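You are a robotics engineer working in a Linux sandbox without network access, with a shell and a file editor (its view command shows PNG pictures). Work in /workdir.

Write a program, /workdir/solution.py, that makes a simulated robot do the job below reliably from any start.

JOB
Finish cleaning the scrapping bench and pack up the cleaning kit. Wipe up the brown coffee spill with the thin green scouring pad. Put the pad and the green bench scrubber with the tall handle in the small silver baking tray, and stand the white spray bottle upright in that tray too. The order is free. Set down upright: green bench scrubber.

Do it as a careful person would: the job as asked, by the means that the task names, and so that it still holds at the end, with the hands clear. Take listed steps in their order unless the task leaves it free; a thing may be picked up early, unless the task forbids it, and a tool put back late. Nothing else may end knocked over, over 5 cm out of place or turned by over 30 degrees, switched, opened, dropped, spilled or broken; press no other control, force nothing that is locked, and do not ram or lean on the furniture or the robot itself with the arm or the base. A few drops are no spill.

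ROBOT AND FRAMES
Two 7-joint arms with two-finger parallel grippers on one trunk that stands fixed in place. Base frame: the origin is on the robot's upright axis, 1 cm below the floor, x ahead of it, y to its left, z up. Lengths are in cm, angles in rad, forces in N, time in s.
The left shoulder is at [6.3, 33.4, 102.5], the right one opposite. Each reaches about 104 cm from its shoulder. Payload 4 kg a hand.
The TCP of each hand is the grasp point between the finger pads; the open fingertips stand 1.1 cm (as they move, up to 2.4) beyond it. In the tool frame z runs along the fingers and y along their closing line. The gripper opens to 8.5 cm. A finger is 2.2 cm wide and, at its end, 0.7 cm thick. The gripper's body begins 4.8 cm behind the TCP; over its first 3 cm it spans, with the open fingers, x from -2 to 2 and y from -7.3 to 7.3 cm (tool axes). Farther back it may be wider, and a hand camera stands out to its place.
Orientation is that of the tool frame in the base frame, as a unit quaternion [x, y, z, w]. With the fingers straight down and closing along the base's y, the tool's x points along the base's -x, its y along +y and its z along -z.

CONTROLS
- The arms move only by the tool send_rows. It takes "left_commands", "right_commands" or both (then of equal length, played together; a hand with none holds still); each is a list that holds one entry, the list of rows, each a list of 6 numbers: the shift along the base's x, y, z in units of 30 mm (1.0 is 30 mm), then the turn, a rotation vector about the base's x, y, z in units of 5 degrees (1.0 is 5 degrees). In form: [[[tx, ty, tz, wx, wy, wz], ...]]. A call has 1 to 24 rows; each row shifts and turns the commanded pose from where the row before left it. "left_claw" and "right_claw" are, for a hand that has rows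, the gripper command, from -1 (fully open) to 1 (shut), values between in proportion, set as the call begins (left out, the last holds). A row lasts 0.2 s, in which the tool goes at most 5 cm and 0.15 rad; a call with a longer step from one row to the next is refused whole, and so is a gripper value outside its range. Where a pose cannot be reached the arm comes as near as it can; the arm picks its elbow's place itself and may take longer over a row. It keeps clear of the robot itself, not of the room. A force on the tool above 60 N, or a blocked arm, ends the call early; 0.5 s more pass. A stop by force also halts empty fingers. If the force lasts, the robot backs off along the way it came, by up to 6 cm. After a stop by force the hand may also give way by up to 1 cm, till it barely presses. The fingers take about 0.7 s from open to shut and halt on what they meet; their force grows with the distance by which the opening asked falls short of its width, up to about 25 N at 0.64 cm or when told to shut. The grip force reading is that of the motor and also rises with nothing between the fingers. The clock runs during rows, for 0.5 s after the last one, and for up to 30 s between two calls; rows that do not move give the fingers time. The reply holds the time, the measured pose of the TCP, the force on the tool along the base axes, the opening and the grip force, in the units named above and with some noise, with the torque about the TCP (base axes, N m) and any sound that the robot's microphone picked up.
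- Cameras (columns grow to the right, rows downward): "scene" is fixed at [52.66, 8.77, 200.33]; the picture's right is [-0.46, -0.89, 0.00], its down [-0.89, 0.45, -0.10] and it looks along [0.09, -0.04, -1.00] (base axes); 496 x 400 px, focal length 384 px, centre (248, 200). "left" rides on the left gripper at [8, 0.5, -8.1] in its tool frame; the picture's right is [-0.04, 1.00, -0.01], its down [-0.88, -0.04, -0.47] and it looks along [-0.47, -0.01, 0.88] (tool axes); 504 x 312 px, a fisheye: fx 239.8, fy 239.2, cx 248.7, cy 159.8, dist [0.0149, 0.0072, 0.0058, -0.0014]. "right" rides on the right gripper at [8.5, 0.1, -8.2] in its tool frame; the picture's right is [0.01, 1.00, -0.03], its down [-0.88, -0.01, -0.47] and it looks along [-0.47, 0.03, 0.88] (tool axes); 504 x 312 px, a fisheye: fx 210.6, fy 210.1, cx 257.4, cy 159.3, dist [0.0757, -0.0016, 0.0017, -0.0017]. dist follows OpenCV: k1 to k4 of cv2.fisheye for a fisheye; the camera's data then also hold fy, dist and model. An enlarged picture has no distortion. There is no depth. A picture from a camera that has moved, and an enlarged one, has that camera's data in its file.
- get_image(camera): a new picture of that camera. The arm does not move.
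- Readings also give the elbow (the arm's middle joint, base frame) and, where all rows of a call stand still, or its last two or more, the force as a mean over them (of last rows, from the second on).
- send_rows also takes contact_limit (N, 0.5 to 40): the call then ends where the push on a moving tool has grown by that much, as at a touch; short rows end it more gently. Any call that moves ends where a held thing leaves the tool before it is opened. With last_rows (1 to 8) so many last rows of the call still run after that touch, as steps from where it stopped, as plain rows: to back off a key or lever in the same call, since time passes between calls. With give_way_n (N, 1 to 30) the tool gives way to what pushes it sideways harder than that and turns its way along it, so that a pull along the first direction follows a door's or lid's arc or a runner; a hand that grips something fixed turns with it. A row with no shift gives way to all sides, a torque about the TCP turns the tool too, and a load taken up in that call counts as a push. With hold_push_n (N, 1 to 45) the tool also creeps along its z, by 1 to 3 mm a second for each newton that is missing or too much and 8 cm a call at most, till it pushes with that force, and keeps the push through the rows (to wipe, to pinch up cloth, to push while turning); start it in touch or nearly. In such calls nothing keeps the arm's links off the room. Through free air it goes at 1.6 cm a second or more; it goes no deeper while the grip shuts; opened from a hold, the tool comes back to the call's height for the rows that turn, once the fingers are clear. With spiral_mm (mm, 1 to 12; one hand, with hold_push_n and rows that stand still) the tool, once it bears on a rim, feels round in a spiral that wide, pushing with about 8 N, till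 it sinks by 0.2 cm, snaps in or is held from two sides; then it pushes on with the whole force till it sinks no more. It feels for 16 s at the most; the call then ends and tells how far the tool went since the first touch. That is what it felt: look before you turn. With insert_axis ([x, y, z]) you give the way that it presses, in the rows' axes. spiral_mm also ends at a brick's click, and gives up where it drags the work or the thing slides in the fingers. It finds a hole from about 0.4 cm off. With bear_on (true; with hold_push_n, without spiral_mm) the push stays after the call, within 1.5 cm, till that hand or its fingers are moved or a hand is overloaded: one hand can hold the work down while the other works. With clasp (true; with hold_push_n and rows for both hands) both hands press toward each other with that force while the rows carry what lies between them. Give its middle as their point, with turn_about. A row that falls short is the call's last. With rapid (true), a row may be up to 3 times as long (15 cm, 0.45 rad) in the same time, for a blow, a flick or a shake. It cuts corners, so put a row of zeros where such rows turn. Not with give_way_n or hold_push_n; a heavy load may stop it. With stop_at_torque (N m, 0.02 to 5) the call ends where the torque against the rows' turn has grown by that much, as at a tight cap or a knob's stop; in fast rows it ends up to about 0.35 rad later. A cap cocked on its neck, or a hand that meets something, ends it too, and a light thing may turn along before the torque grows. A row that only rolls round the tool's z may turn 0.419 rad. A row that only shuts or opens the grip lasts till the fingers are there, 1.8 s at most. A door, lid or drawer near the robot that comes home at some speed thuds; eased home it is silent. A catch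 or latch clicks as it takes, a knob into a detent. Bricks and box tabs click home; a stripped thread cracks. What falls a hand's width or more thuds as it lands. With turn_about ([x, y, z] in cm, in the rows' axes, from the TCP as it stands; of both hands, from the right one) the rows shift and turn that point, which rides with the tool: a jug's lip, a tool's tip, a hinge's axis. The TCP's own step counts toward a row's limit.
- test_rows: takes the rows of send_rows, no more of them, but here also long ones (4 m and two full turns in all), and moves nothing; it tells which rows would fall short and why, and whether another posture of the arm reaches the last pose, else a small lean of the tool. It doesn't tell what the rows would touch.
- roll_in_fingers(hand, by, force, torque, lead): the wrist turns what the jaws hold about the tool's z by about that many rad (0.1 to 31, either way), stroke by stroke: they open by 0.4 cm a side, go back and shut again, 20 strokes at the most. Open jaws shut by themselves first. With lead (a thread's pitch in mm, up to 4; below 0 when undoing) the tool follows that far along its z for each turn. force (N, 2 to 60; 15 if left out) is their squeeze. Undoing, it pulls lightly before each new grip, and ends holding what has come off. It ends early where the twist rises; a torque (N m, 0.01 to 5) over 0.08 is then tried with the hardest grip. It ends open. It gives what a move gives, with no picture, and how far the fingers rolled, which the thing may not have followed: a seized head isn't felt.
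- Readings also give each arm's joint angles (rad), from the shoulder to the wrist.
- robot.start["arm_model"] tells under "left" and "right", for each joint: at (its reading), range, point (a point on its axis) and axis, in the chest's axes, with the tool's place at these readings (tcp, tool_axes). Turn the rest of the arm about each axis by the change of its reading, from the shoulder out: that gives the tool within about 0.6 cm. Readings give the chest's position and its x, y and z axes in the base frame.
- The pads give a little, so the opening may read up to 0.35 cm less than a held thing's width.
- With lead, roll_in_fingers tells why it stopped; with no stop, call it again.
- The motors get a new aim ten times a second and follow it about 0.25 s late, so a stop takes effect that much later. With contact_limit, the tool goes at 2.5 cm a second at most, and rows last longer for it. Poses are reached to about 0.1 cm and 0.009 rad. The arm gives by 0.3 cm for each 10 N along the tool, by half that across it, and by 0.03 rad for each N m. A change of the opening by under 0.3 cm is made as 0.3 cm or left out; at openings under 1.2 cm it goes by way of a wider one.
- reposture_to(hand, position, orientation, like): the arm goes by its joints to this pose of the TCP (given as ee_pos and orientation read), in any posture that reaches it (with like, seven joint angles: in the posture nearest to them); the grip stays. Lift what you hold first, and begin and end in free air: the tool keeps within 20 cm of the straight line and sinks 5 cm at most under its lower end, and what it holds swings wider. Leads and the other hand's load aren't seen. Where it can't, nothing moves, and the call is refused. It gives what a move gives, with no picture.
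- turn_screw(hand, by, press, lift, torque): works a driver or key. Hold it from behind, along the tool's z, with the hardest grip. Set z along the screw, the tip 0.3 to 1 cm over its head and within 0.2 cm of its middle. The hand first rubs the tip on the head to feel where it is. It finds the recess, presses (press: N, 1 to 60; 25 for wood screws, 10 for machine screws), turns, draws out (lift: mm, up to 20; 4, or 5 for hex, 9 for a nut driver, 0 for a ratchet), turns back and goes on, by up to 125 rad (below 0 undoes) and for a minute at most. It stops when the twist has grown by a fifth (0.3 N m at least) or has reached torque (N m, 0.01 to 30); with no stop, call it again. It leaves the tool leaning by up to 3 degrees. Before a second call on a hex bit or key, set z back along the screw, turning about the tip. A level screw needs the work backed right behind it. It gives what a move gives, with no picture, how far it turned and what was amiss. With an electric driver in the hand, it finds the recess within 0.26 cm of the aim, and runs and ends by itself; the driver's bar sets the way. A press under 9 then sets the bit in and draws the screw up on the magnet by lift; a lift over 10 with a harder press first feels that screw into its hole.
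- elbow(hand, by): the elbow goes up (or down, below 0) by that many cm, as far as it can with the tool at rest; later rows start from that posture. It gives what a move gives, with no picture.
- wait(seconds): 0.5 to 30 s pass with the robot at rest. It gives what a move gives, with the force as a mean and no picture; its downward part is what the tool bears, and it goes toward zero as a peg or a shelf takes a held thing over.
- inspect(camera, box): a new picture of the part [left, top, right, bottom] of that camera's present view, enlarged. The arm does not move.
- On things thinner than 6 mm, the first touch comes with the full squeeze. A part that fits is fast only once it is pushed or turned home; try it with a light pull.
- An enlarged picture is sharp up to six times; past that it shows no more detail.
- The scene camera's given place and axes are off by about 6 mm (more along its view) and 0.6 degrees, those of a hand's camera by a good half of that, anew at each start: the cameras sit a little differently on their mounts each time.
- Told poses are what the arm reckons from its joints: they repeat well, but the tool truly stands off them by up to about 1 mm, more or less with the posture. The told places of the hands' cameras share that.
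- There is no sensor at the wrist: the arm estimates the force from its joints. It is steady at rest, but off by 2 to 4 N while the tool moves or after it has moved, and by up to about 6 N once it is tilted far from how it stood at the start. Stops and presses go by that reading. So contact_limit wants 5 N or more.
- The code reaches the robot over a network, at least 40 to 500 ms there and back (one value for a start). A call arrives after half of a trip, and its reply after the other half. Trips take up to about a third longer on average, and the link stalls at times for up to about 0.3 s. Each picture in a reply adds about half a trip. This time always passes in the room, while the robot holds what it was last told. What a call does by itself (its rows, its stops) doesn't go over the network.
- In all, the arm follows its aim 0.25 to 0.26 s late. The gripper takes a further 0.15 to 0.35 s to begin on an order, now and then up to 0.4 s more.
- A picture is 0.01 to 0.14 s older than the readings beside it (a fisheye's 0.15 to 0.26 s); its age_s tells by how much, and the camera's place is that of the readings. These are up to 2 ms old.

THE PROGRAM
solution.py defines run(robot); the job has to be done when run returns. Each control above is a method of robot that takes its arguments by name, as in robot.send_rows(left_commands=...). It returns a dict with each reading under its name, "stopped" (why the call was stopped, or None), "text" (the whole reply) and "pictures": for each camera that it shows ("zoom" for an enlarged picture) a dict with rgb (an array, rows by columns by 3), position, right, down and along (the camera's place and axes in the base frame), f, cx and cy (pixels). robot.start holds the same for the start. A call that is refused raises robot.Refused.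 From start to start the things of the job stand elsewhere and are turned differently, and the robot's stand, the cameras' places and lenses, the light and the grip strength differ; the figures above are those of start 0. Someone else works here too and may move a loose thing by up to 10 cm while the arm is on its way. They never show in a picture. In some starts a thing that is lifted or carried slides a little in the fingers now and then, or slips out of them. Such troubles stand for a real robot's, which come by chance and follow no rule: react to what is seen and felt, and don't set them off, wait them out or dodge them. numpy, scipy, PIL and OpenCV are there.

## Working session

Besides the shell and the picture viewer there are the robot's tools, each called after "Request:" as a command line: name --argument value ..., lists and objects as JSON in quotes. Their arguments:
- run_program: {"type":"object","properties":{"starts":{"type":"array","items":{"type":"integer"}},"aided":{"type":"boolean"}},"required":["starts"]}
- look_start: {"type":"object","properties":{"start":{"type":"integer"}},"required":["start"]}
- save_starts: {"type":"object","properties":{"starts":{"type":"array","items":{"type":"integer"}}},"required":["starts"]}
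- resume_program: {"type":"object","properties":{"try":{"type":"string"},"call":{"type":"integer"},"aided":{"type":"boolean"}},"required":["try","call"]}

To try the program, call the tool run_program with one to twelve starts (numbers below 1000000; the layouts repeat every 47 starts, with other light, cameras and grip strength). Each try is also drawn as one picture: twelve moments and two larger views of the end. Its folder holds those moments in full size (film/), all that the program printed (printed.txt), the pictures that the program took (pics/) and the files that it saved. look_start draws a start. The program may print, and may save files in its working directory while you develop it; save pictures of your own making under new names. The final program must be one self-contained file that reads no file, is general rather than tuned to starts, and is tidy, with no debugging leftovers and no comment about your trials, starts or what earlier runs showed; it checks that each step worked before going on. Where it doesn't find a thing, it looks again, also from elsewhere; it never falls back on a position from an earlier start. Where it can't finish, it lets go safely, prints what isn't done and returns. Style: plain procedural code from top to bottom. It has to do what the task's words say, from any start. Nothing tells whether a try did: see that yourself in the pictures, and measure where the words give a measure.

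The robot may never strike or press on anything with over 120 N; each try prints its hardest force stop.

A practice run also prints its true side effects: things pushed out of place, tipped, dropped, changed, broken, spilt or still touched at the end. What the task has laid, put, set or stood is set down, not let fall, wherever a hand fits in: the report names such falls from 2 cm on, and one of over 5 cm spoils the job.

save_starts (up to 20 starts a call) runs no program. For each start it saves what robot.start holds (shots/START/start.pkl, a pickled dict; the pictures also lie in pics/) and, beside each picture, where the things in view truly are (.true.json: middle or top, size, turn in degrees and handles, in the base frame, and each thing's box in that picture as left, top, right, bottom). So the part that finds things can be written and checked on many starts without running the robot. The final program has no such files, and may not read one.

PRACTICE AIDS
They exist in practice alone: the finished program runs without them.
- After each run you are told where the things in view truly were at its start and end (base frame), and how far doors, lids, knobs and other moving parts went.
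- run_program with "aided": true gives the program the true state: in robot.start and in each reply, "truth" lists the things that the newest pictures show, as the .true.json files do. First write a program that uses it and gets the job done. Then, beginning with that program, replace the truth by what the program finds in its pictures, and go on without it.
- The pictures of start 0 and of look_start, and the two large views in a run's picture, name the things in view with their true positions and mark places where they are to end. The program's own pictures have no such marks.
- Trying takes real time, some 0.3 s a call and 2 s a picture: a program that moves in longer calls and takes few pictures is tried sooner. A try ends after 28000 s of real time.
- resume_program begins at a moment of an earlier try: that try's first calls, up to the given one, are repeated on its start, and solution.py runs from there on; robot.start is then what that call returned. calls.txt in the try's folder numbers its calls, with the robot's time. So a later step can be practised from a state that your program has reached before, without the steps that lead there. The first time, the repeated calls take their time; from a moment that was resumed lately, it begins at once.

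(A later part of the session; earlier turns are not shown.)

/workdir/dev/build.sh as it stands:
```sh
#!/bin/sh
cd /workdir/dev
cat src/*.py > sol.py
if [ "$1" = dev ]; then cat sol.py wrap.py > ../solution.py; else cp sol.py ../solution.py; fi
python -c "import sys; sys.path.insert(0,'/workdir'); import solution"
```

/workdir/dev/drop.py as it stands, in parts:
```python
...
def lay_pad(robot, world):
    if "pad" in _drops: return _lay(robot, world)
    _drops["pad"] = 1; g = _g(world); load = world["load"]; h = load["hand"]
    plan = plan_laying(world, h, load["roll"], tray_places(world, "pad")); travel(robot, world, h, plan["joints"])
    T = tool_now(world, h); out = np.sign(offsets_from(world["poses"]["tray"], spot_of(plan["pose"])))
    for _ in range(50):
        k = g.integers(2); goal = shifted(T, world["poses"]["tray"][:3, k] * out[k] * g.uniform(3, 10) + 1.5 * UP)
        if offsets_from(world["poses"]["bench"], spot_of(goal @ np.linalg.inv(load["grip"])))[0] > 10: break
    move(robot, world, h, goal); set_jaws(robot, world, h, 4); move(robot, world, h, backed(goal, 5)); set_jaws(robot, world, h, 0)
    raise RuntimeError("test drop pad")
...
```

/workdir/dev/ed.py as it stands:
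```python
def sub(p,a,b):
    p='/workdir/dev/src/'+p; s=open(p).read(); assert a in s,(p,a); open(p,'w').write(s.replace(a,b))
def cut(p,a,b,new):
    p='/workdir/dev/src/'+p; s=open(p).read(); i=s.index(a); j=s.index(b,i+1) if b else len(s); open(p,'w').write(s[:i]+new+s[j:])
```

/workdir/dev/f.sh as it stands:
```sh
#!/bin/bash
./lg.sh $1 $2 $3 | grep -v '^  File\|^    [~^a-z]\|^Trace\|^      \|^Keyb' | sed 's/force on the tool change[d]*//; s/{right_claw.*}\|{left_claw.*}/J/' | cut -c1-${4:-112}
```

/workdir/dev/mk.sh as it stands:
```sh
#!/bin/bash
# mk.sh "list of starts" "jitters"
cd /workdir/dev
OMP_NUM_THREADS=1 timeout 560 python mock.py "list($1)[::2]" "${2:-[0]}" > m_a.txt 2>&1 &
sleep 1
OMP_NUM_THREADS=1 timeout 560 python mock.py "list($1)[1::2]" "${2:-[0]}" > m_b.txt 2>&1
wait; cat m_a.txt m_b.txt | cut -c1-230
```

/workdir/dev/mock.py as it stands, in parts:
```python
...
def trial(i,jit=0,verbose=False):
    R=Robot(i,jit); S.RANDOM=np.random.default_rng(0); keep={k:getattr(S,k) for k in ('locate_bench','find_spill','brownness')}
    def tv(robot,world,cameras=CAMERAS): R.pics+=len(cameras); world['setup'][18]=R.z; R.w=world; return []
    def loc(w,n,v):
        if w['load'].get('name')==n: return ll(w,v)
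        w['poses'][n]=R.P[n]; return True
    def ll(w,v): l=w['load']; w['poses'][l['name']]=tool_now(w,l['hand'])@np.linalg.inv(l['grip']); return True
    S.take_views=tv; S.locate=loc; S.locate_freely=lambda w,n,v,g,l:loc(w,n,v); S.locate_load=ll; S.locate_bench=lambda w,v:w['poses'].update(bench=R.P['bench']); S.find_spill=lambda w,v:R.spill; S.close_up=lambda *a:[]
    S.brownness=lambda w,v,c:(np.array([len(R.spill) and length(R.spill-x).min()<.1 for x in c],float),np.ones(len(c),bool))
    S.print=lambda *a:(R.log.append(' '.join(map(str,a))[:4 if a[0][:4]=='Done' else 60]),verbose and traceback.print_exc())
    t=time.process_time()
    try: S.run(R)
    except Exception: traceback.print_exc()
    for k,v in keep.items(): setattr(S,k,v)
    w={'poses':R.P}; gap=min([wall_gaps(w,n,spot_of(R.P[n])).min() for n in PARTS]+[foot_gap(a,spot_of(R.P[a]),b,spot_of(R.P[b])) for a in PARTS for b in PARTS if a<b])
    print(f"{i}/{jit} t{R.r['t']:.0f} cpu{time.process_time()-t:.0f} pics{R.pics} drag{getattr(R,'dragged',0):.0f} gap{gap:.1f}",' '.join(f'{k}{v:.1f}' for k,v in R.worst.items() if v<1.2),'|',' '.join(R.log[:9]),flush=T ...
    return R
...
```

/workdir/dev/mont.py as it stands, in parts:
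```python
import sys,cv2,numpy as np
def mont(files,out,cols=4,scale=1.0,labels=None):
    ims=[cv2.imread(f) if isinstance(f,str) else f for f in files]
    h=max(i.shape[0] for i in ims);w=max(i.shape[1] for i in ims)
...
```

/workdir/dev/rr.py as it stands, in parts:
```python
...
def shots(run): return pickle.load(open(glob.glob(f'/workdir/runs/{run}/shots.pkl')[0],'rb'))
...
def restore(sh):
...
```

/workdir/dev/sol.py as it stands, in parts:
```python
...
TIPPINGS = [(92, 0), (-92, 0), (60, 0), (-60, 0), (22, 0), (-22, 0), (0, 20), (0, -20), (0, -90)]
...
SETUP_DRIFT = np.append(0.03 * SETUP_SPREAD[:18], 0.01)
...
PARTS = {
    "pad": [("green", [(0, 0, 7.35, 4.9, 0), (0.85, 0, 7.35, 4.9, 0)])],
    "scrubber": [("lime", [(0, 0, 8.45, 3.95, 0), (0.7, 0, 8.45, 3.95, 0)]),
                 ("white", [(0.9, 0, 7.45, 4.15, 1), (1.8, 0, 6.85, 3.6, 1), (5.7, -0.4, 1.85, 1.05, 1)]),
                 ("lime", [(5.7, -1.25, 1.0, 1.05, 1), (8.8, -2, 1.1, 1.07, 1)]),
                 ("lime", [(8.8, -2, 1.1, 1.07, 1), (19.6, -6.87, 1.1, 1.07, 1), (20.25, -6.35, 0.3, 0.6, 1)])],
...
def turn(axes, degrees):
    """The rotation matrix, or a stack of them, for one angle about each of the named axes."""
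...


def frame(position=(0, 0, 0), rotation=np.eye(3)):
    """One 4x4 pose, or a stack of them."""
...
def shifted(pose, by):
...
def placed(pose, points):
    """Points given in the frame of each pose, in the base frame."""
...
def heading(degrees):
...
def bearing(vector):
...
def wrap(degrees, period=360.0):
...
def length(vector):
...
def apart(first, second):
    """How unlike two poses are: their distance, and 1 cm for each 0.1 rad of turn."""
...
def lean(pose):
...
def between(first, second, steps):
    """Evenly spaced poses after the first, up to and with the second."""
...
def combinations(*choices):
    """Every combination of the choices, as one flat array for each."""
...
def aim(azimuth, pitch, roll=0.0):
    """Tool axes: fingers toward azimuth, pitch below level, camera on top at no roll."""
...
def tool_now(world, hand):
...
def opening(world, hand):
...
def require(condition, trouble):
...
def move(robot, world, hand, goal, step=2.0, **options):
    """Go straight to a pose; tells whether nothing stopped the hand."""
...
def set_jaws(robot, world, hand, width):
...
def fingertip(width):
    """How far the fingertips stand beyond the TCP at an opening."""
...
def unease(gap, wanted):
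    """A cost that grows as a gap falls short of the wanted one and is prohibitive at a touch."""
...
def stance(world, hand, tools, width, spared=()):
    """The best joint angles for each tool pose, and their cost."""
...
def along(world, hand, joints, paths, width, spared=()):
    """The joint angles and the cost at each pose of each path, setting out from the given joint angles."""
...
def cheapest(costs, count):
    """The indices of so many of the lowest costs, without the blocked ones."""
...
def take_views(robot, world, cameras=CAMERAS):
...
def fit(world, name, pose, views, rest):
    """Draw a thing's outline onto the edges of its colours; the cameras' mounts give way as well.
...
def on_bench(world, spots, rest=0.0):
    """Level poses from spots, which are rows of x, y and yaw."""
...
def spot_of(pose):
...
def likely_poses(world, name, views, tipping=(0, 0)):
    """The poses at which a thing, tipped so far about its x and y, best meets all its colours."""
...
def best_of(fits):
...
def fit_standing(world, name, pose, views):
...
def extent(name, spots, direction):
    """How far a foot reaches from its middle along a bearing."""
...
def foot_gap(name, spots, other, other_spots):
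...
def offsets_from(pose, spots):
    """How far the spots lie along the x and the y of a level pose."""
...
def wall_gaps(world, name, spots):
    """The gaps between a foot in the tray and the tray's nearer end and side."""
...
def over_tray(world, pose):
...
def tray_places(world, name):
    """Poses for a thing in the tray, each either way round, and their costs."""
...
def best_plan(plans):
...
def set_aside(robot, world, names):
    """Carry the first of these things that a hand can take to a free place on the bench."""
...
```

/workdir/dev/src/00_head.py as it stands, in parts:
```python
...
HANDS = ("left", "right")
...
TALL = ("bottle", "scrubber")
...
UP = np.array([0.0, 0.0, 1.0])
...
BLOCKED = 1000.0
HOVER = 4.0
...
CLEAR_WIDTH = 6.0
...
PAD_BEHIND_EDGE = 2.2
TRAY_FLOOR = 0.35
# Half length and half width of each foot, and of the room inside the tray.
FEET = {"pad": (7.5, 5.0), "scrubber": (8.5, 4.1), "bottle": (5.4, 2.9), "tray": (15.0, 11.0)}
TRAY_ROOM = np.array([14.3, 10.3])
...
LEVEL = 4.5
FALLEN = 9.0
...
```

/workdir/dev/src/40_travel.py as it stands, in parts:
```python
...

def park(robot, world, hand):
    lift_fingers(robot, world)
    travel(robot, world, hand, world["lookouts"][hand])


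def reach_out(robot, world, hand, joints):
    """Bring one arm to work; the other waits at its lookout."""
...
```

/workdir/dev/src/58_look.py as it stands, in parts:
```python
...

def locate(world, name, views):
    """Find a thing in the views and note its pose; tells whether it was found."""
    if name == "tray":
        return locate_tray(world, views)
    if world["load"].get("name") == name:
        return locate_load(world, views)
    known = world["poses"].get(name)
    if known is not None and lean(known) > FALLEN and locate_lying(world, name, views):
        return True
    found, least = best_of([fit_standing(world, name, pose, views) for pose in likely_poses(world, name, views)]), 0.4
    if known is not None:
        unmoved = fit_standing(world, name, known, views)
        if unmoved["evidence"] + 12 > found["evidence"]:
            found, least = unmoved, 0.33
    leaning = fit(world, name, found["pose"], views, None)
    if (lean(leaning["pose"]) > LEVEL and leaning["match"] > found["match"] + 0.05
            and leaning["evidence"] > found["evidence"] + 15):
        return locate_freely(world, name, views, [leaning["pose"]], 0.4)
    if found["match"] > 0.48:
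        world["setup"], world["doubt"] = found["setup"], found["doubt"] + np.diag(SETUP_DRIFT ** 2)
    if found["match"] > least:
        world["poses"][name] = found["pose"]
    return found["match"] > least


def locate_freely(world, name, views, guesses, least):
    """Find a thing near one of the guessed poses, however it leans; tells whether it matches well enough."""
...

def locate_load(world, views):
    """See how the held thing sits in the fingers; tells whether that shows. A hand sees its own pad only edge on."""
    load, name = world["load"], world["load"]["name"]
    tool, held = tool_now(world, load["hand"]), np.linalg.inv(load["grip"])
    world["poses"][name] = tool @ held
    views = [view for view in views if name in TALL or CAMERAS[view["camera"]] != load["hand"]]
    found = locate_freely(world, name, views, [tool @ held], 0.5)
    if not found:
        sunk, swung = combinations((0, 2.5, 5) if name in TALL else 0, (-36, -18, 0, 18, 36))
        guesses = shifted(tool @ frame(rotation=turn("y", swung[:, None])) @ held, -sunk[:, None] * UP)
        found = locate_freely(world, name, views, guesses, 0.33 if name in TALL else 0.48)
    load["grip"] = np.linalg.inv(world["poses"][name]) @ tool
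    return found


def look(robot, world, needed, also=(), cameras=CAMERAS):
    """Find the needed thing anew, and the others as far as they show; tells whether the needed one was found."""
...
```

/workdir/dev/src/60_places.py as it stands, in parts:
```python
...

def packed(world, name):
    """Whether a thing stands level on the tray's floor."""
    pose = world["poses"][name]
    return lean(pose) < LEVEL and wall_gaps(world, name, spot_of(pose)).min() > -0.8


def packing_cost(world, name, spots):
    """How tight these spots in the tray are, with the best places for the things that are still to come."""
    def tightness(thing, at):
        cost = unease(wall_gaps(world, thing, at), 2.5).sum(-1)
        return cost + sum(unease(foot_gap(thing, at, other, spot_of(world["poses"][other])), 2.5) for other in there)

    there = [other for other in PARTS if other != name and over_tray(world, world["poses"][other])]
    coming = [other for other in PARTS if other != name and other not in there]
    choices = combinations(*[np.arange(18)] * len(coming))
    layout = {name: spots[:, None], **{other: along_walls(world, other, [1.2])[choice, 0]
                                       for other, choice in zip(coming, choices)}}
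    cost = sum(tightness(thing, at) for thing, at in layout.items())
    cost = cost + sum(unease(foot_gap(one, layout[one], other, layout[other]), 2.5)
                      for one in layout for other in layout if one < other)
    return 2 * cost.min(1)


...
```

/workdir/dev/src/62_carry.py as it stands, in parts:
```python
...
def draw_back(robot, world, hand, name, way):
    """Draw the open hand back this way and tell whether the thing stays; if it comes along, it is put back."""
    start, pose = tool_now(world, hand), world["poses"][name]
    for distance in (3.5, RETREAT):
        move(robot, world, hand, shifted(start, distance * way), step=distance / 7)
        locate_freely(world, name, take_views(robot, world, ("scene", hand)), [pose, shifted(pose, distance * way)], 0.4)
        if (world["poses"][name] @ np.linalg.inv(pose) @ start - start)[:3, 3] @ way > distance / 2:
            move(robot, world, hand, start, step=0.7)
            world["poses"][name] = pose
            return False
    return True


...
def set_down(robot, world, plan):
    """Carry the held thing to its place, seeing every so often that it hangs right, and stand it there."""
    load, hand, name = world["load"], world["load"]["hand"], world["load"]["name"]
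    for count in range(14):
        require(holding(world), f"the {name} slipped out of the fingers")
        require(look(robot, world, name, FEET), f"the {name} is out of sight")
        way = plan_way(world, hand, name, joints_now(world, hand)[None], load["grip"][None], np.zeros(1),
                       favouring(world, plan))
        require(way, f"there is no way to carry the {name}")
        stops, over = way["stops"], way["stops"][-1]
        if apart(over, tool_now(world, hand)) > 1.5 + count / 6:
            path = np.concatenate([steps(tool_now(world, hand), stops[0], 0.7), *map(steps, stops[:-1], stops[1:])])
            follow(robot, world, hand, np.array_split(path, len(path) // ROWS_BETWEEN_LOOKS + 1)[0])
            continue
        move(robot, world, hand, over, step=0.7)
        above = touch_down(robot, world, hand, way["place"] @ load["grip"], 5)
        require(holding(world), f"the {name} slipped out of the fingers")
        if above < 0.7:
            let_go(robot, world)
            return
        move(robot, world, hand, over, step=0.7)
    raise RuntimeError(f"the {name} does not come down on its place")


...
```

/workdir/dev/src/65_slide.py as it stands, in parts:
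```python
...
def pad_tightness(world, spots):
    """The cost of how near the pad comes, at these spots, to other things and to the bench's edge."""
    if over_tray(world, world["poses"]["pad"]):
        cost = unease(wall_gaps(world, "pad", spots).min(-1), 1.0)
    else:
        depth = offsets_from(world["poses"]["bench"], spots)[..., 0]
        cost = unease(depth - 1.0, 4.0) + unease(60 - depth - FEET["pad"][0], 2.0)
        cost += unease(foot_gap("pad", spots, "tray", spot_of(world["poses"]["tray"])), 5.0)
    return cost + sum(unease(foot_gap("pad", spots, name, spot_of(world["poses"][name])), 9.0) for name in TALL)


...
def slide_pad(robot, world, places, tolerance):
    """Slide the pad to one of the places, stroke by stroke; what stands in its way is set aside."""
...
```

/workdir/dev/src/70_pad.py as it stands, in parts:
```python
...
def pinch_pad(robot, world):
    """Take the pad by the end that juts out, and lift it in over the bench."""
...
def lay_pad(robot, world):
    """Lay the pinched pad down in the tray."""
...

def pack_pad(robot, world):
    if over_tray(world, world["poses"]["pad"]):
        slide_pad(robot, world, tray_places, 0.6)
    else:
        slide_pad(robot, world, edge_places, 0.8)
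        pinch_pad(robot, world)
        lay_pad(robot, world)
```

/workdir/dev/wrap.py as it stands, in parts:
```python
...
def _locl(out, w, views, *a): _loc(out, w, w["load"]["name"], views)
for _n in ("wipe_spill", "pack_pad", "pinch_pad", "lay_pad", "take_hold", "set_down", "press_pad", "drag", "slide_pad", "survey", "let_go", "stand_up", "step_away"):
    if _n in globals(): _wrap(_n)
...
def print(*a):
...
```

View /tmp/v.png

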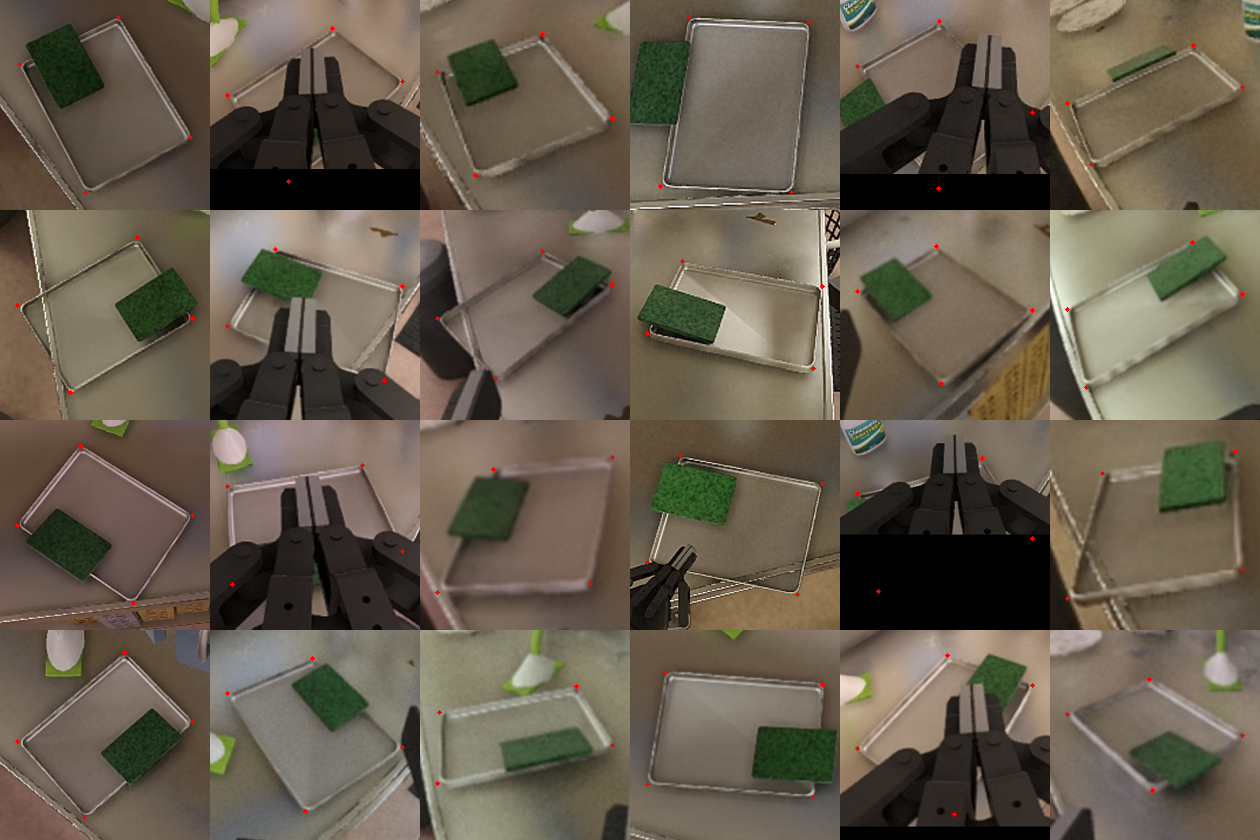

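```bash
cd /workdir/dev && python - <<'E'
from ed import *
cut('70_pad.py','def pack_pad(',None,'''def off_rim(world):
    """The shift that takes the pad off the tray's rim, to the side where its middle is; None if it is not on it."""
    pad, tray = world["poses"]["pad"], world["poses"]["tray"]
    middle, gaps = offsets_from(tray, spot_of(pad)), wall_gaps(world, "pad", spot_of(pad))
    if over_tray(world, pad):
        axis, gap, side = gaps.argmin(), gaps.min(), -1
    else:
        axis, side = np.argmax(np.abs(middle) - TRAY_ROOM), 1
        gap = foot_gap("pad", spot_of(pad), "tray", spot_of(tray))
    if gap > (1.0 if lean(pad) > LEVEL else -0.8):
        return None
    return (2.5 - gap) * side * np.sign(middle[axis]) * tray[:3, axis]


def plan_nudge(world, goal, height):
    """How two fingertips, so high over the bench, best push the pad toward a goal spot by its edge; or None."""
    spot, plans = spot_of(world["poses"]["pad"]), []
    pad, goal = on_bench(world, [spot, (*goal[:2], spot[2] + wrap(goal[2] - spot[2], 180))], height)
    toward = 90 * np.round(bearing(offsets_from(pad, spot_of(goal))) / 90)
    way = heading(spot[2] + toward)
    pitch, roll = combinations((90, 78, 66, 56), (0, 180))
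    tools = (frame(-extent("pad", np.zeros(3), toward) * heading(toward), aim(toward + 180, pitch))
             @ frame((1.1, 0, -fingertip(CLEAR_WIDTH)), turn("z", roll[:, None])))
    corners = [shifted(pad, HOVER * UP - way), shifted(pad, -way), *between(pad, goal, 3), shifted(goal, HOVER * UP - way)]
    paths = np.array(corners) @ tools[:, None]
    for hand in HANDS:
        joints, costs = stance(world, hand, paths[:, 0], CLEAR_WIDTH)
        spared = ["pad", "bench"] + ["tray"] * (height > TRAY_HEIGHT)
        costs += along(world, hand, joints, paths, CLEAR_WIDTH, spared)[1].max(1) + (90 - pitch) / 10
        plans += [{"cost": costs[best] + apart(pad, goal), "hand": hand, "joints": joints[best], "path": paths[best]}
                  for best in cheapest(costs, 1)]
    return best_plan(plans)


def nudge_pad(robot, world, goals, height):
    """Push the pad toward one of the goal spots by its edge: pressing on it would drag the light tray along."""
    plan, before = best_plan([plan_nudge(world, goal, height) for goal in goals]), world["poses"]["pad"]
    if plan is None:
        set_aside(robot, world, sorted(TALL, key=lambda name: length((world["poses"][name] - before)[:3, 3])))
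        return
    set_jaws(robot, world, plan["hand"], CLEAR_WIDTH)
    reach_out(robot, world, plan["hand"], plan["joints"])
    require(look(robot, world, "pad", FEET), "the pad is out of sight")
    require(length((world["poses"]["pad"] - before)[:2, 3]) < 2, "the pad has moved")
    for tool in plan["path"][1:-1]:
        if not move(robot, world, plan["hand"], tool, step=0.5, contact_limit=7):
            break
    move(robot, world, plan["hand"], shifted(tool_now(world, plan["hand"]), HOVER * UP), step=1.0)


def pack_pad(robot, world):
    """Bring the pad on toward a place in the tray that leaves room for the other things."""
    pad, shift, (poses, costs) = world["poses"]["pad"], off_rim(world), tray_places(world, "pad")
    if shift is not None:
        nudge_pad(robot, world, [spot_of(pad) + shift], TRAY_HEIGHT + 0.35)
    elif over_tray(world, pad) or not len(poses):
        nudge_pad(robot, world, spot_of(poses)[costs < costs.min(initial=BLOCKED) + 25], TRAY_FLOOR + 0.3)
    else:
        slide_pad(robot, world, edge_places, 0.8)
        pinch_pad(robot, world)
        lay_pad(robot, world)
''')
sub('70_pad.py','''    corners = [shifted(pad, HOVER * UP - way), shifted(pad, -way), *between(pad, goal, 3), shifted(goal, HOVER * UP - way)]
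    paths = np.array(corners) @ tools[:, None]
''','''    behind = shifted(pad, -(1.0 + height / 2) * heading(spot[2] + toward))
    paths = np.array([shifted(behind, HOVER * UP), behind, pad, *between(pad, goal, 2)]) @ tools[:, None]
''')
sub('70_pad.py','    way = heading(spot[2] + toward)\n','')
sub('70_pad.py','plan["path"][1:-1]','plan["path"][1:]')
sub('00_head.py','TRAY_FLOOR = 0.35\n','TRAY_FLOOR = 0.35\nTRAY_HEIGHT = 2.0\n')
cut('65_slide.py','    if over_tray(world, world["poses"]["pad"]):','    return cost + sum(','''    depth = offsets_from(world["poses"]["bench"], spots)[..., 0]
    cost = unease(depth - 1.0, 4.0) + unease(60 - depth - FEET["pad"][0], 2.0)
    cost += unease(foot_gap("pad", spots, "tray", spot_of(world["poses"]["tray"])), 5.0)
''')
sub('58_look.py','if known is not None and lean(known) > FALLEN and','if name in TALL and known is not None and lean(known) > FALLEN and')
sub('40_travel.py','''        park(robot, world, hand)
''','''        park(robot, world, hand)
        set_jaws(robot, world, hand, max(opening(world, hand), CLEAR_WIDTH))
''')
E
sed -i 's/"stand_up", "step_away"/"stand_up", "step_away", "nudge_pad", "set_aside"/' wrap.py
for s in 49 63 65 67 56; do echo "== $s"; n=$(grep "PRINT" ../runs/020_start$s/log.txt | grep "bottle\|scrubber" | head -1 | awk '{print $1}'); ./f.sh 020_start$s $((n-3)) $((n+13)) 120 | grep -v "repo\|send.*J$"; done
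```

```text
== 49
156 send l 5 [63.7 -12.2 108.3] F[4 2 9] w2.21 in[-7.3 -1.8 3.0] z10.2 tilt0
157 send l 14 [63.7 -12.3 108.3] F[4 1 -0] w2.21 {cl: 5} STOP3  in[-7.3 -1.7 3.0] z10.2 tilt0
158 send l 14 [63.6 -12.3 108.4] F[6 2 -1] w2.21 {cl: 5} STOP3  in[-7.3 -1.8 3.1] z10.2 tilt1
159 send l 3 [63.6 -12.2 110.3] F[5 0 -2] w0.00 STOP3 held thing left the tool; in[-8.1 -1.5 5.2] z10.2 tilt0
159 PRINT Trouble: the scrubber slipped out of the fingers
159 step_away
    #30 scrubber m0.66 [65.9 -8.7 92.7] err [-0.1 -0.0 0.0] yaw 0.7 
163 send l 8 [55.6 -12.2 110.3] F[3 2 -3] w0.00 {cl: 12}
165 survey
    #31 pad m0.61 [60.6 38.2 80.4] err [0.1 1.2 -1.0] yaw -1.6 lean 0.0/8
168 pack_pad
168 slide_pad tray_places
168 drag
168 press_pad

== 63
123 send r 18 [65.5 -22.5 109.4] F[-1 -0 -2] w2.16 in[-4.9 2.2 1.8] z14.5 tilt0
124 send r 4 [58.2 -23.2 109.3] F[0 1 -0] w7.08 J in[-3.8 -5.2 6.3] z11.8 tilt12
125 send r 4 [52.1 -18.0 108.4] F[1 -1 0] w7.08 in[-1.8 -4.9 14.4] z11.7 tilt11
126 send r 1 [52.2 -18.1 108.4] F[0 -0 0] w0.00 J in[-1.6 -5.4 14.6] z11.6 tilt10
126 PRINT Trouble: test drop scrubber
126 step_away
    #20 scrubber m0.65 [64.3 -25.0 -128.5] err [-0.2 -0.1 0.0] yaw 1.5 lean 10.4/10
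130 MOVED scrubber [0.8 0.0 -0.1] 10
130 send r 8 [52.2 -18.0 116.4] F[-0 -0 -1] w0.00 {cl: 12}
133 survey
    #21 pad m0.54 [61.1 -35.1 -46.9] err [0.1 0.1 -0.1] yaw 0.1 
136 stand_up
136 take_hold
== 65
327 send l 3 [77.6 31.8 114.6] F[1 1 -8] w3.24 in[-5.0 -0.2 1.1] z17.8 tilt1
328 send l 4 [74.3 24.9 114.5] F[-0 2 -10] w5.52 J in[-8.5 2.5 -0.2] z14.2 tilt14
329 send l 5 [66.9 21.9 112.7] F[1 2 -3] w5.52 in[-7.4 2.2 2.5] z13.5 tilt15
330 send l 1 [66.9 21.8 112.7] F[-2 -1 -2] w3.56 J in[-7.4 1.5 2.5] z13.5 tilt16
330 PRINT Trouble: test drop bottle
330 set_down
    #63 bottle m0.64 [73.4 19.6 -104.8] err [0.1 0.2 0.0] yaw 1.2 lean 16.5/16
334 send l 9 [66.7 20.2 117.5] F[-2 3 -9] w3.52 in[-7.6 1.1 2.1] z17.8 tilt5
    #64 bottle m0.69 [65.9 21.1 -105.9] err [-0.0 0.2 0.2] yaw 0.1 lean 4.6/5
338 send l 11 [64.8 4.6 117.5] F[-2 3 -8] w3.48 in[-7.6 1.1 2.1] z17.8 tilt1
    #65 bottle m0.69 [65.6 4.7 -116.9] err [-0.1 0.1 0.1] yaw 0.1 lean 0.2/1
342 send l 1 [64.7 4.6 117.5] F[-1 2 -9] w3.48 in[-7.6 1.0 2.1] z17.9 tilt1
343 send l 5 [64.8 4.6 114.4] F[-2 3 -7] w3.48 in[-7.6 1.1 2.1] z14.7 tilt1

== 67
187 send l 3 [56.3 -8.6 114.8] F[-2 1 -10] w3.00 in[-5.7 -0.2 2.0] z17.6 tilt1
188 send l 4 [57.1 -16.0 115.0] F[-4 1 -1] w5.56 J in[-10.4 1.5 -2.4] z13.9 tilt23
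189 send l 5 [54.7 -8.2 113.0] F[-4 2 1] w5.56 in[-8.1 1.5 0.8] z13.6 tilt10
190 send l 1 [54.7 -8.3 113.0] F[-2 2 -2] w3.49 J in[-8.0 1.2 0.8] z13.6 tilt10
190 PRINT Trouble: test drop bottle
190 set_down
    #33 bottle m0.76 [51.1 -8.0 115.4] err [0.0 -0.3 0.1] yaw 0.4 lean 9.3/10
    #33 pad m0.77 [64.8 20.3 109.1] err [0.5 -0.2 -0.9] yaw 2.1 lean 0.0/8
194 send l 13 [48.7 -10.8 117.3] F[-2 1 -10] w2.92 in[-10.5 0.5 0.2] z15.6 tilt7
    #34 bottle m0.75 [50.4 -8.7 110.2] err [0.0 -0.5 0.1] yaw 0.2 lean 6.4/7
198 send l 10 [54.6 -1.8 119.5] F[-3 1 -9] w2.88 in[-10.6 0.4 0.1] z17.7 tilt1
    #35 bottle m0.77 [54.3 -1.1 112.6] err [0.0 -0.5 0.1] yaw 0.6 lean 0.9/1
    #35 pad m0.60 [64.8 20.4 108.9] err [0.5 -0.1 -0.9] yaw 1.9 lean 0.0/8
202 send l 12 [66.5 6.9 119.5] F[-4 2 -8] w2.88 in[-10.6 0.4 -0.0] z17.7 tilt1

== 56
83 send l 16 [73.0 3.0 115.3] F[0 1 -9] w3.08 in[-5.4 -0.2 1.1] z17.3 tilt0
84 send l 4 [68.8 -2.7 115.0] F[1 0 0] w5.53 J in[-8.8 -0.3 1.2] z13.7 tilt6
85 send l 5 [60.8 -2.0 113.2] F[2 2 -3] w5.53 in[-7.5 -0.3 2.6] z13.1 tilt27
86 send l 1 [60.8 -1.9 113.2] F[2 4 -0] w5.41 J in[-7.6 0.1 2.6] z13.1 tilt26
86 PRINT Trouble: test drop bottle
86 set_down
    #12 bottle m0.74 [68.8 -4.5 -112.3] err [-0.1 0.1 0.1] yaw 0.7 lean 26.6/26
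90 send l 12 [61.8 -7.8 118.1] F[2 2 -10] w5.29 in[-7.4 0.7 2.5] z17.7 tilt5
    #13 bottle m0.72 [60.4 -8.1 -121.9] err [-0.0 0.1 -0.0] yaw 0.1 lean 3.1/5
94 send l 1 [61.7 -7.4 118.4] F[2 1 -10] w5.32 in[-7.5 0.8 2.5] z17.9 tilt2
95 send l 5 [61.7 -7.4 115.2] F[1 1 -10] w5.32 in[-7.5 0.7 2.6] z14.7 tilt2
96 send l 10 [61.8 -7.5 114.0] F[2 0 -5] w5.29 {cl: 5} STOP8  in[-7.5 0.8 2.5] z13.5 tilt1
96 let_go
97 MOVED bottle [0.4 0.6 0.1] 3
98 send l 3 [61.7 -7.5 112.8] F[2 -0 -2] w6.95
99 MOVED bottle [-0.4 -0.6 -0.2] 1
99 send l 7 [58.3 -7.0 112.9] F[2 2 -1] w6.95
```

```bash
cd /workdir/dev && ./f.sh 020_start49 140 157 125 | grep -v "repo"; for s in 65 67 56 63; do echo == $s; n=$(grep "let_go" ../runs/020_start$s/log.txt | head -1 | awk '{print $1}');  ./f.sh 020_start$s $((n)) $((n+10)) 120 | grep -v "repo\|pad m"; done
```

```text
    #26 scrubber m0.62 [92.6 32.6 110.4] err [-0.1 0.0 0.0] yaw -0.6 lean 0.3/0
143 send l 10 [84.0 16.0 110.2] F[4 3 -5] w2.16 in[-5.3 -1.6 1.1] z14.6 tilt0
    #27 scrubber m0.67 [83.7 19.7 104.6] err [-0.1 0.1 0.0] yaw -0.4 lean 0.4/0
    #27 pad m0.70 [60.6 37.7 80.9] err [0.1 0.7 -1.0] yaw -1.1 lean 0.0/8
147 send l 10 [74.4 2.9 110.2] F[3 2 -4] w2.16 in[-5.2 -1.5 1.1] z14.6 tilt0
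    #28 scrubber m0.66 [74.6 6.4 97.1] err [-0.0 0.0 0.0] yaw -0.9 lean 0.2/0
    #28 pad m0.74 [60.6 38.3 80.5] err [0.1 1.3 -1.0] yaw -1.5 lean 0.0/8
151 send l 11 [63.6 -12.1 110.2] F[2 2 -4] w2.16 in[-5.4 -1.6 1.3] z14.3 tilt4
    #29 scrubber m0.68 [64.8 -9.1 89.3] err [-0.0 0.0 0.1] yaw -0.7 lean 3.4/4
155 send l 1 [63.7 -12.2 110.3] F[3 1 -4] w2.16 in[-5.3 -1.6 1.3] z14.6 tilt1
156 send l 5 [63.7 -12.2 108.3] F[4 2 9] w2.21 in[-7.3 -1.8 3.0] z10.2 tilt0
157 send l 14 [63.7 -12.3 108.3] F[4 1 -0] w2.21 {cl: 5} STOP3  in[-7.3 -1.7 3.0] z10.2 tilt0

== 65
344 send l 10 [64.8 4.6 113.1] F[-1 3 -3] w3.48 {cl: 5} STOP10  in[-7.6 1.0 2.1] z13.4 tilt1
344 let_go
345 send l 1 [64.7 4.6 113.2] F[-1 4 -1] w5.12 J
346 send l 3 [64.7 4.6 111.8] F[-2 3 -0] w5.12
347 send l 7 [61.3 4.0 111.8] F[-1 2 -0] w5.12
350 send l 5 [54.9 2.9 111.8] F[0 2 -2] w5.12
    #67 bottle m0.71 [65.6 4.6 -117.0] err [-0.0 0.1 0.2] yaw -0.0 lean 0.2/0

== 67
133 send l 11 [71.9 -6.0 105.9] F[-2 0 -1] w2.16 {cl: 5} STOP9  in[-6.0 1.8 0.5] z10.0 tilt0
133 let_go
134 send l 1 [71.9 -6.0 105.9] F[-2 0 -1] w3.76 J
135 send l 1 [71.9 -6.0 105.9] F[-2 0 -1] w3.76
136 send l 8 [69.0 -4.5 107.4] F[0 -0 -2] w3.76
139 send l 5 [64.0 -1.7 110.0] F[-1 -0 -2] w3.76
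    #23 scrubber m0.76 [68.9 -8.9 -144.7] err [0.2 -0.2 0.2] yaw 0.3 lean 0.5/0
141 take_hold
142 send l 1 [64.0 -1.7 110.0] F[-1 -0 -2] w6.05 J

== 56
96 send l 10 [61.8 -7.5 114.0] F[2 0 -5] w5.29 {cl: 5} STOP8  in[-7.5 0.8 2.5] z13.5 tilt1
96 let_go
97 MOVED bottle [0.4 0.6 0.1] 3
97 send l 1 [61.8 -7.4 113.9] F[1 -0 -1] w6.95 J
98 send l 3 [61.7 -7.5 112.8] F[2 -0 -2] w6.95
99 MOVED bottle [-0.4 -0.6 -0.2] 1
99 send l 7 [58.3 -7.0 112.9] F[2 2 -1] w6.95
101 MOVED bottle [0.5 -0.3 0.0] 1
102 send l 5 [51.8 -6.0 112.8] F[2 1 -0] w6.95
    #15 bottle m0.75 [61.0 -7.2 -113.4] err [-0.2 -0.1 0.1] yaw -0.4 

== 63
172 send l 9 [41.8 -57.2 105.3] F[2 2 1] w2.16 {cl: 5} STOP9  in[-4.6 2.3 3.5] z10.2 tilt0
172 let_go
173 send l 1 [41.8 -57.2 105.3] F[3 2 0] w3.81 J
174 send l 1 [41.8 -57.2 105.3] F[2 0 0] w3.81
175 send l 8 [40.2 -54.2 106.3] F[3 1 -1] w3.81
178 send l 5 [37.2 -48.8 107.8] F[3 1 -2] w3.81
    #31 scrubber m0.67 [39.4 -61.2 -131.8] err [-0.1 -0.0 0.1] yaw 0.2 lean 0.2/0
```

```bash
cd /workdir/dev && cat > t18.py <<'E'
from rr import *
R={0:[],1:[]}
for d in sorted(glob.glob('../runs/020_*')+glob.glob('../runs/019_*')):
    run=d.split('/')[-1]; n=0
    for k,s in enumerate(shots(run)):
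        W=s['world']; t=s['truth'].get('pad')
        if not t or 'tray' not in W['poses'] or W['load'].get('name')=='pad' or len(s['pics'])<3 or not over_tray(W,W['poses']['pad']) or W['pressing']: continue
        n+=1
        if n>7: break
        w,v=restore(s); a=fit_standing(w,'pad',frame(t['centre'],turn('z',t['yaw'])),v); b=fit(w,'pad',a['pose'],v,None); b=best_of([b,fit(w,'pad',b['pose'],v,None)])
        R[int(t.get('tilt',0)>3)].append((lean(b['pose']),b['match']-a['match'],b['evidence']-a['evidence'],b['pose'][2,3]-w['setup'][18],wall_gaps(w,'pad',spot_of(b['pose'])).min(),b['match']))
for k in R: print(k,len(R[k])); print(np.percentile(R[k],[0,5,25,50,75,95,100],axis=0))
print([np.round(r,2).tolist() for r in R[0] if r[0]>4.5])
E
python t18.py
```

```text
0 97
[[  0.04  -0.16 -17.97  -0.72  -1.48   0.38]
 [  0.31  -0.01  -2.88  -0.14  -0.09   0.47]
 [  0.63   0.     0.51   0.17   0.47   0.65]
 [  1.01   0.02   3.16   0.31   0.96   0.71]
 [  1.49   0.05   6.66   0.37   1.11   0.75]
 [  3.62   0.13  13.87   0.51   1.34   0.82]
 [ 10.29   0.17  22.88   0.95   1.49   0.84]]
1 43
[[ 5.12  0.03  7.02  0.91 -4.43  0.53]
 [ 5.7   0.09 14.43  1.02 -4.13  0.6 ]
 [ 6.67  0.17 26.61  1.23 -3.38  0.65]
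 [ 7.92  0.19 37.11  1.4  -2.87  0.69]
 [ 9.5   0.23 46.5   1.46 -2.33  0.74]
 [12.23  0.35 68.75  1.94 -1.77  0.76]
 [12.78  0.36 70.76  2.01 -1.63  0.76]]
[[6.52, -0.16, -17.97, -0.2, 0.76, 0.49], [10.29, 0.01, 1.35, -0.55, 1.22, 0.48]]
```

```bash
cd /workdir/dev && python - <<'E'
from ed import *
sub('58_look.py','''def locate(world,''','''def fit_freely(world, name, guesses, views):
    found = best_of([fit(world, name, pose, views, None) for pose in guesses])
    return best_of([found, fit(world, name, found["pose"], views, None)])


def accept(world, name, found, least):
    """Note a fitted pose if it matches well enough, and tell whether it does."""
    if found["match"] > least:
        world["poses"][name] = found["pose"]
    return found["match"] > least


def locate(world,''')
cut('58_look.py','    leaning = fit(','def locate_load(','''    leaning = fit_freely(world, name, [found["pose"]], views)
    if (lean(leaning["pose"]) > LEVEL and leaning["match"] > found["match"] + 0.05
            and leaning["evidence"] > found["evidence"] + 15):
        return accept(world, name, leaning, 0.4)
    if found["match"] > 0.48:
        world["setup"], world["doubt"] = found["setup"], found["doubt"] + np.diag(SETUP_DRIFT ** 2)
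    return accept(world, name, found, least)


def locate_lying(world, name, views):
    """Find a fallen thing where it was last seen, if possible with the same lean and its lowest point on the bench."""
    known = world["poses"][name]
    rest = known[2, 3] - placed(known, world["models"][name]["points"])[:, 2].min()
    return (accept(world, name, fit(world, name, known, views, rest), 0.5)
            or accept(world, name, fit_freely(world, name, [known], views), 0.4))


def locate_fallen(world, name, views):
    guesses = np.concatenate([likely_poses(world, name, views, tipping)[:3] for tipping in TIPPINGS])
    return accept(world, name, fit_freely(world, name, guesses, views), 0.42)


''')
sub('58_look.py','locate_freely(world, name, views, [tool @ held], 0.5)','accept(world, name, fit_freely(world, name, [tool @ held], views), 0.5)')
sub('58_look.py','locate_freely(world, name, views, guesses, 0.33 if name in TALL else 0.48)','accept(world, name, fit_freely(world, name, guesses, views), 0.33 if name in TALL else 0.48)')
sub('62_carry.py','''        locate_freely(world, name, take_views(robot, world, ("scene", hand)), [pose, shifted(pose, distance * way)], 0.4)
''','''        views = take_views(robot, world, ("scene", hand))
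        accept(world, name, fit_freely(world, name, [pose, shifted(pose, distance * way)], views), 0.4)
''')
sub('62_carry.py','''        if above < 0.7:
''','''        if above < 0.7 or look(robot, world, name) and stands(world, name):
''')
cut('60_places.py','def packed(','def packing_cost(','''def stands(world, name):
    """Whether a thing rests level on the bench or on the tray's floor."""
    pose = world["poses"][name]
    return lean(pose) < LEVEL and pose[2, 3] < world["setup"][18] + TRAY_FLOOR + 0.5


def packed(world, name):
    return stands(world, name) and wall_gaps(world, name, spot_of(world["poses"][name])).min() > -0.8


''')
E
grep -n locate_freely src/*.py t1*.py; sed -i "s/S.locate_freely=lambda w,n,v,g,l:loc(w,n,v);/S.fit_freely=lambda w,n,g,v:{'pose':R.P[n],'match':1};/" mock.py
cat > t19.py <<'E'
"""replay locate on all logged non-held views; report wrong results"""
from rr import *
import sys
from multiprocessing import Pool
def one(d):
    run=d.split('/')[-1]; out=[]; n=0
    for k,s in enumerate(shots(run)):
        if len(s['pics'])<3 or k==0: continue
        w,v=restore(s)
        for name in PARTS:
            t=s['truth'].get(name)
            if name==w['load'].get('name') or not t: continue
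            ok=locate(w,name,v); p=w['poses'][name]; n+=1
            e=length((placed(p,[(-.3*(name=='bottle'),0,{'pad':.45,'scrubber':10.2,'bottle':13.5}[name])])[0]-t['centre'])[:2])
            if not ok or e>1 or (lean(p)>LEVEL)!=(t.get('tilt',0)>LEVEL): out.append('#%d%s:%s e%.1f l%.0f/%s'%(k,name[:3],'' if ok else 'NF',e,lean(p),t.get('tilt')))
    return run[2:]+' %d '%n+' '.join(out)
with Pool(2) as P: print(*P.map(one,sorted(glob.glob(f'../runs/{sys.argv[1]}_*'))),sep='\n')
E
OMP_NUM_THREADS=1 python t19.py 019; ./mk.sh "range(6)"
```

```text
9_start1 53 
9_start10 57 
9_start11 51 
9_start14 45 
9_start15 68 #37pad: e0.6 l22/0
9_start19 49 
9_start21 45 
9_start22 51 
9_start25 53 
9_start27 49 
9_start29 47 
9_start3 55 
0/0 t258 cpu10 pics97 drag82 gap1.2  | pad:l bot:r22 scr:r Done
2/0 t334 cpu13 pics115 drag68 gap1.2  | pad:l scr:l bot:r142 bot:l150 Done
4/0 t236 cpu9 pics87 drag73 gap0.5  | pad:l scr:l bot:r119 Done
1/0 t288 cpu9 pics92 drag77 gap1.2  | pad:l scr:l bot:l90 Done
3/0 t292 cpu9 pics95 drag71 gap1.2  | pad:r bot:r22 scr:r Done
5/0 t275 cpu8 pics95 drag79 gap1.2  | pad:l scr:l bot:r89 Done
```

```bash
cd /workdir/dev && python - <<'E'
from ed import *
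sub('58_look.py','''def locate(world,''','''def clearance(world, name, pose):
    """How high over the bench the lowest point of a thing is."""
    return placed(pose, world["models"][name]["points"])[:, 2].min() - world["setup"][18]


def locate(world,''')
sub('58_look.py','''            and leaning["evidence"] > found["evidence"] + 15):''','''            and leaning["evidence"] > found["evidence"] + 15 and clearance(world, name, leaning["pose"]) > -0.7):''')
sub('58_look.py','''known[2, 3] - placed(known, world["models"][name]["points"])[:, 2].min()''','''known[2, 3] - world["setup"][18] - clearance(world, name, known)''')
E
OMP_NUM_THREADS=1 python t19.py 019 | grep '#'
python - <<'E'
s=open('/workdir/dev/drop.py').read()
s=s.replace('''    for _ in range(50):
        k = g.integers(2); goal = shifted(T, world["poses"]["tray"][:3, k] * out[k] * g.uniform(3, 10) + 1.5 * UP)
''','''    inward = g.uniform() < 0.4; P = T @ np.linalg.inv(load["grip"]); C = frame(P[:3, 3])
    for _ in range(50):
        k = g.integers(2); goal = C @ frame(rotation=turn("z", g.uniform(-25, 25))) @ np.linalg.inv(C) @ T
        goal = shifted(goal, (world["poses"]["tray"] - plan["pose"])[:3, 3] * (1, 1, 0) if inward else world["poses"]["tray"][:3, k] * out[k] * g.uniform(3, 11) + 1.5 * UP)
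''')
open('/workdir/dev/drop.py','w').write(s)
E
./build.sh dev; cat drop.py >> ../solution.py
```

```text
(no output)
```

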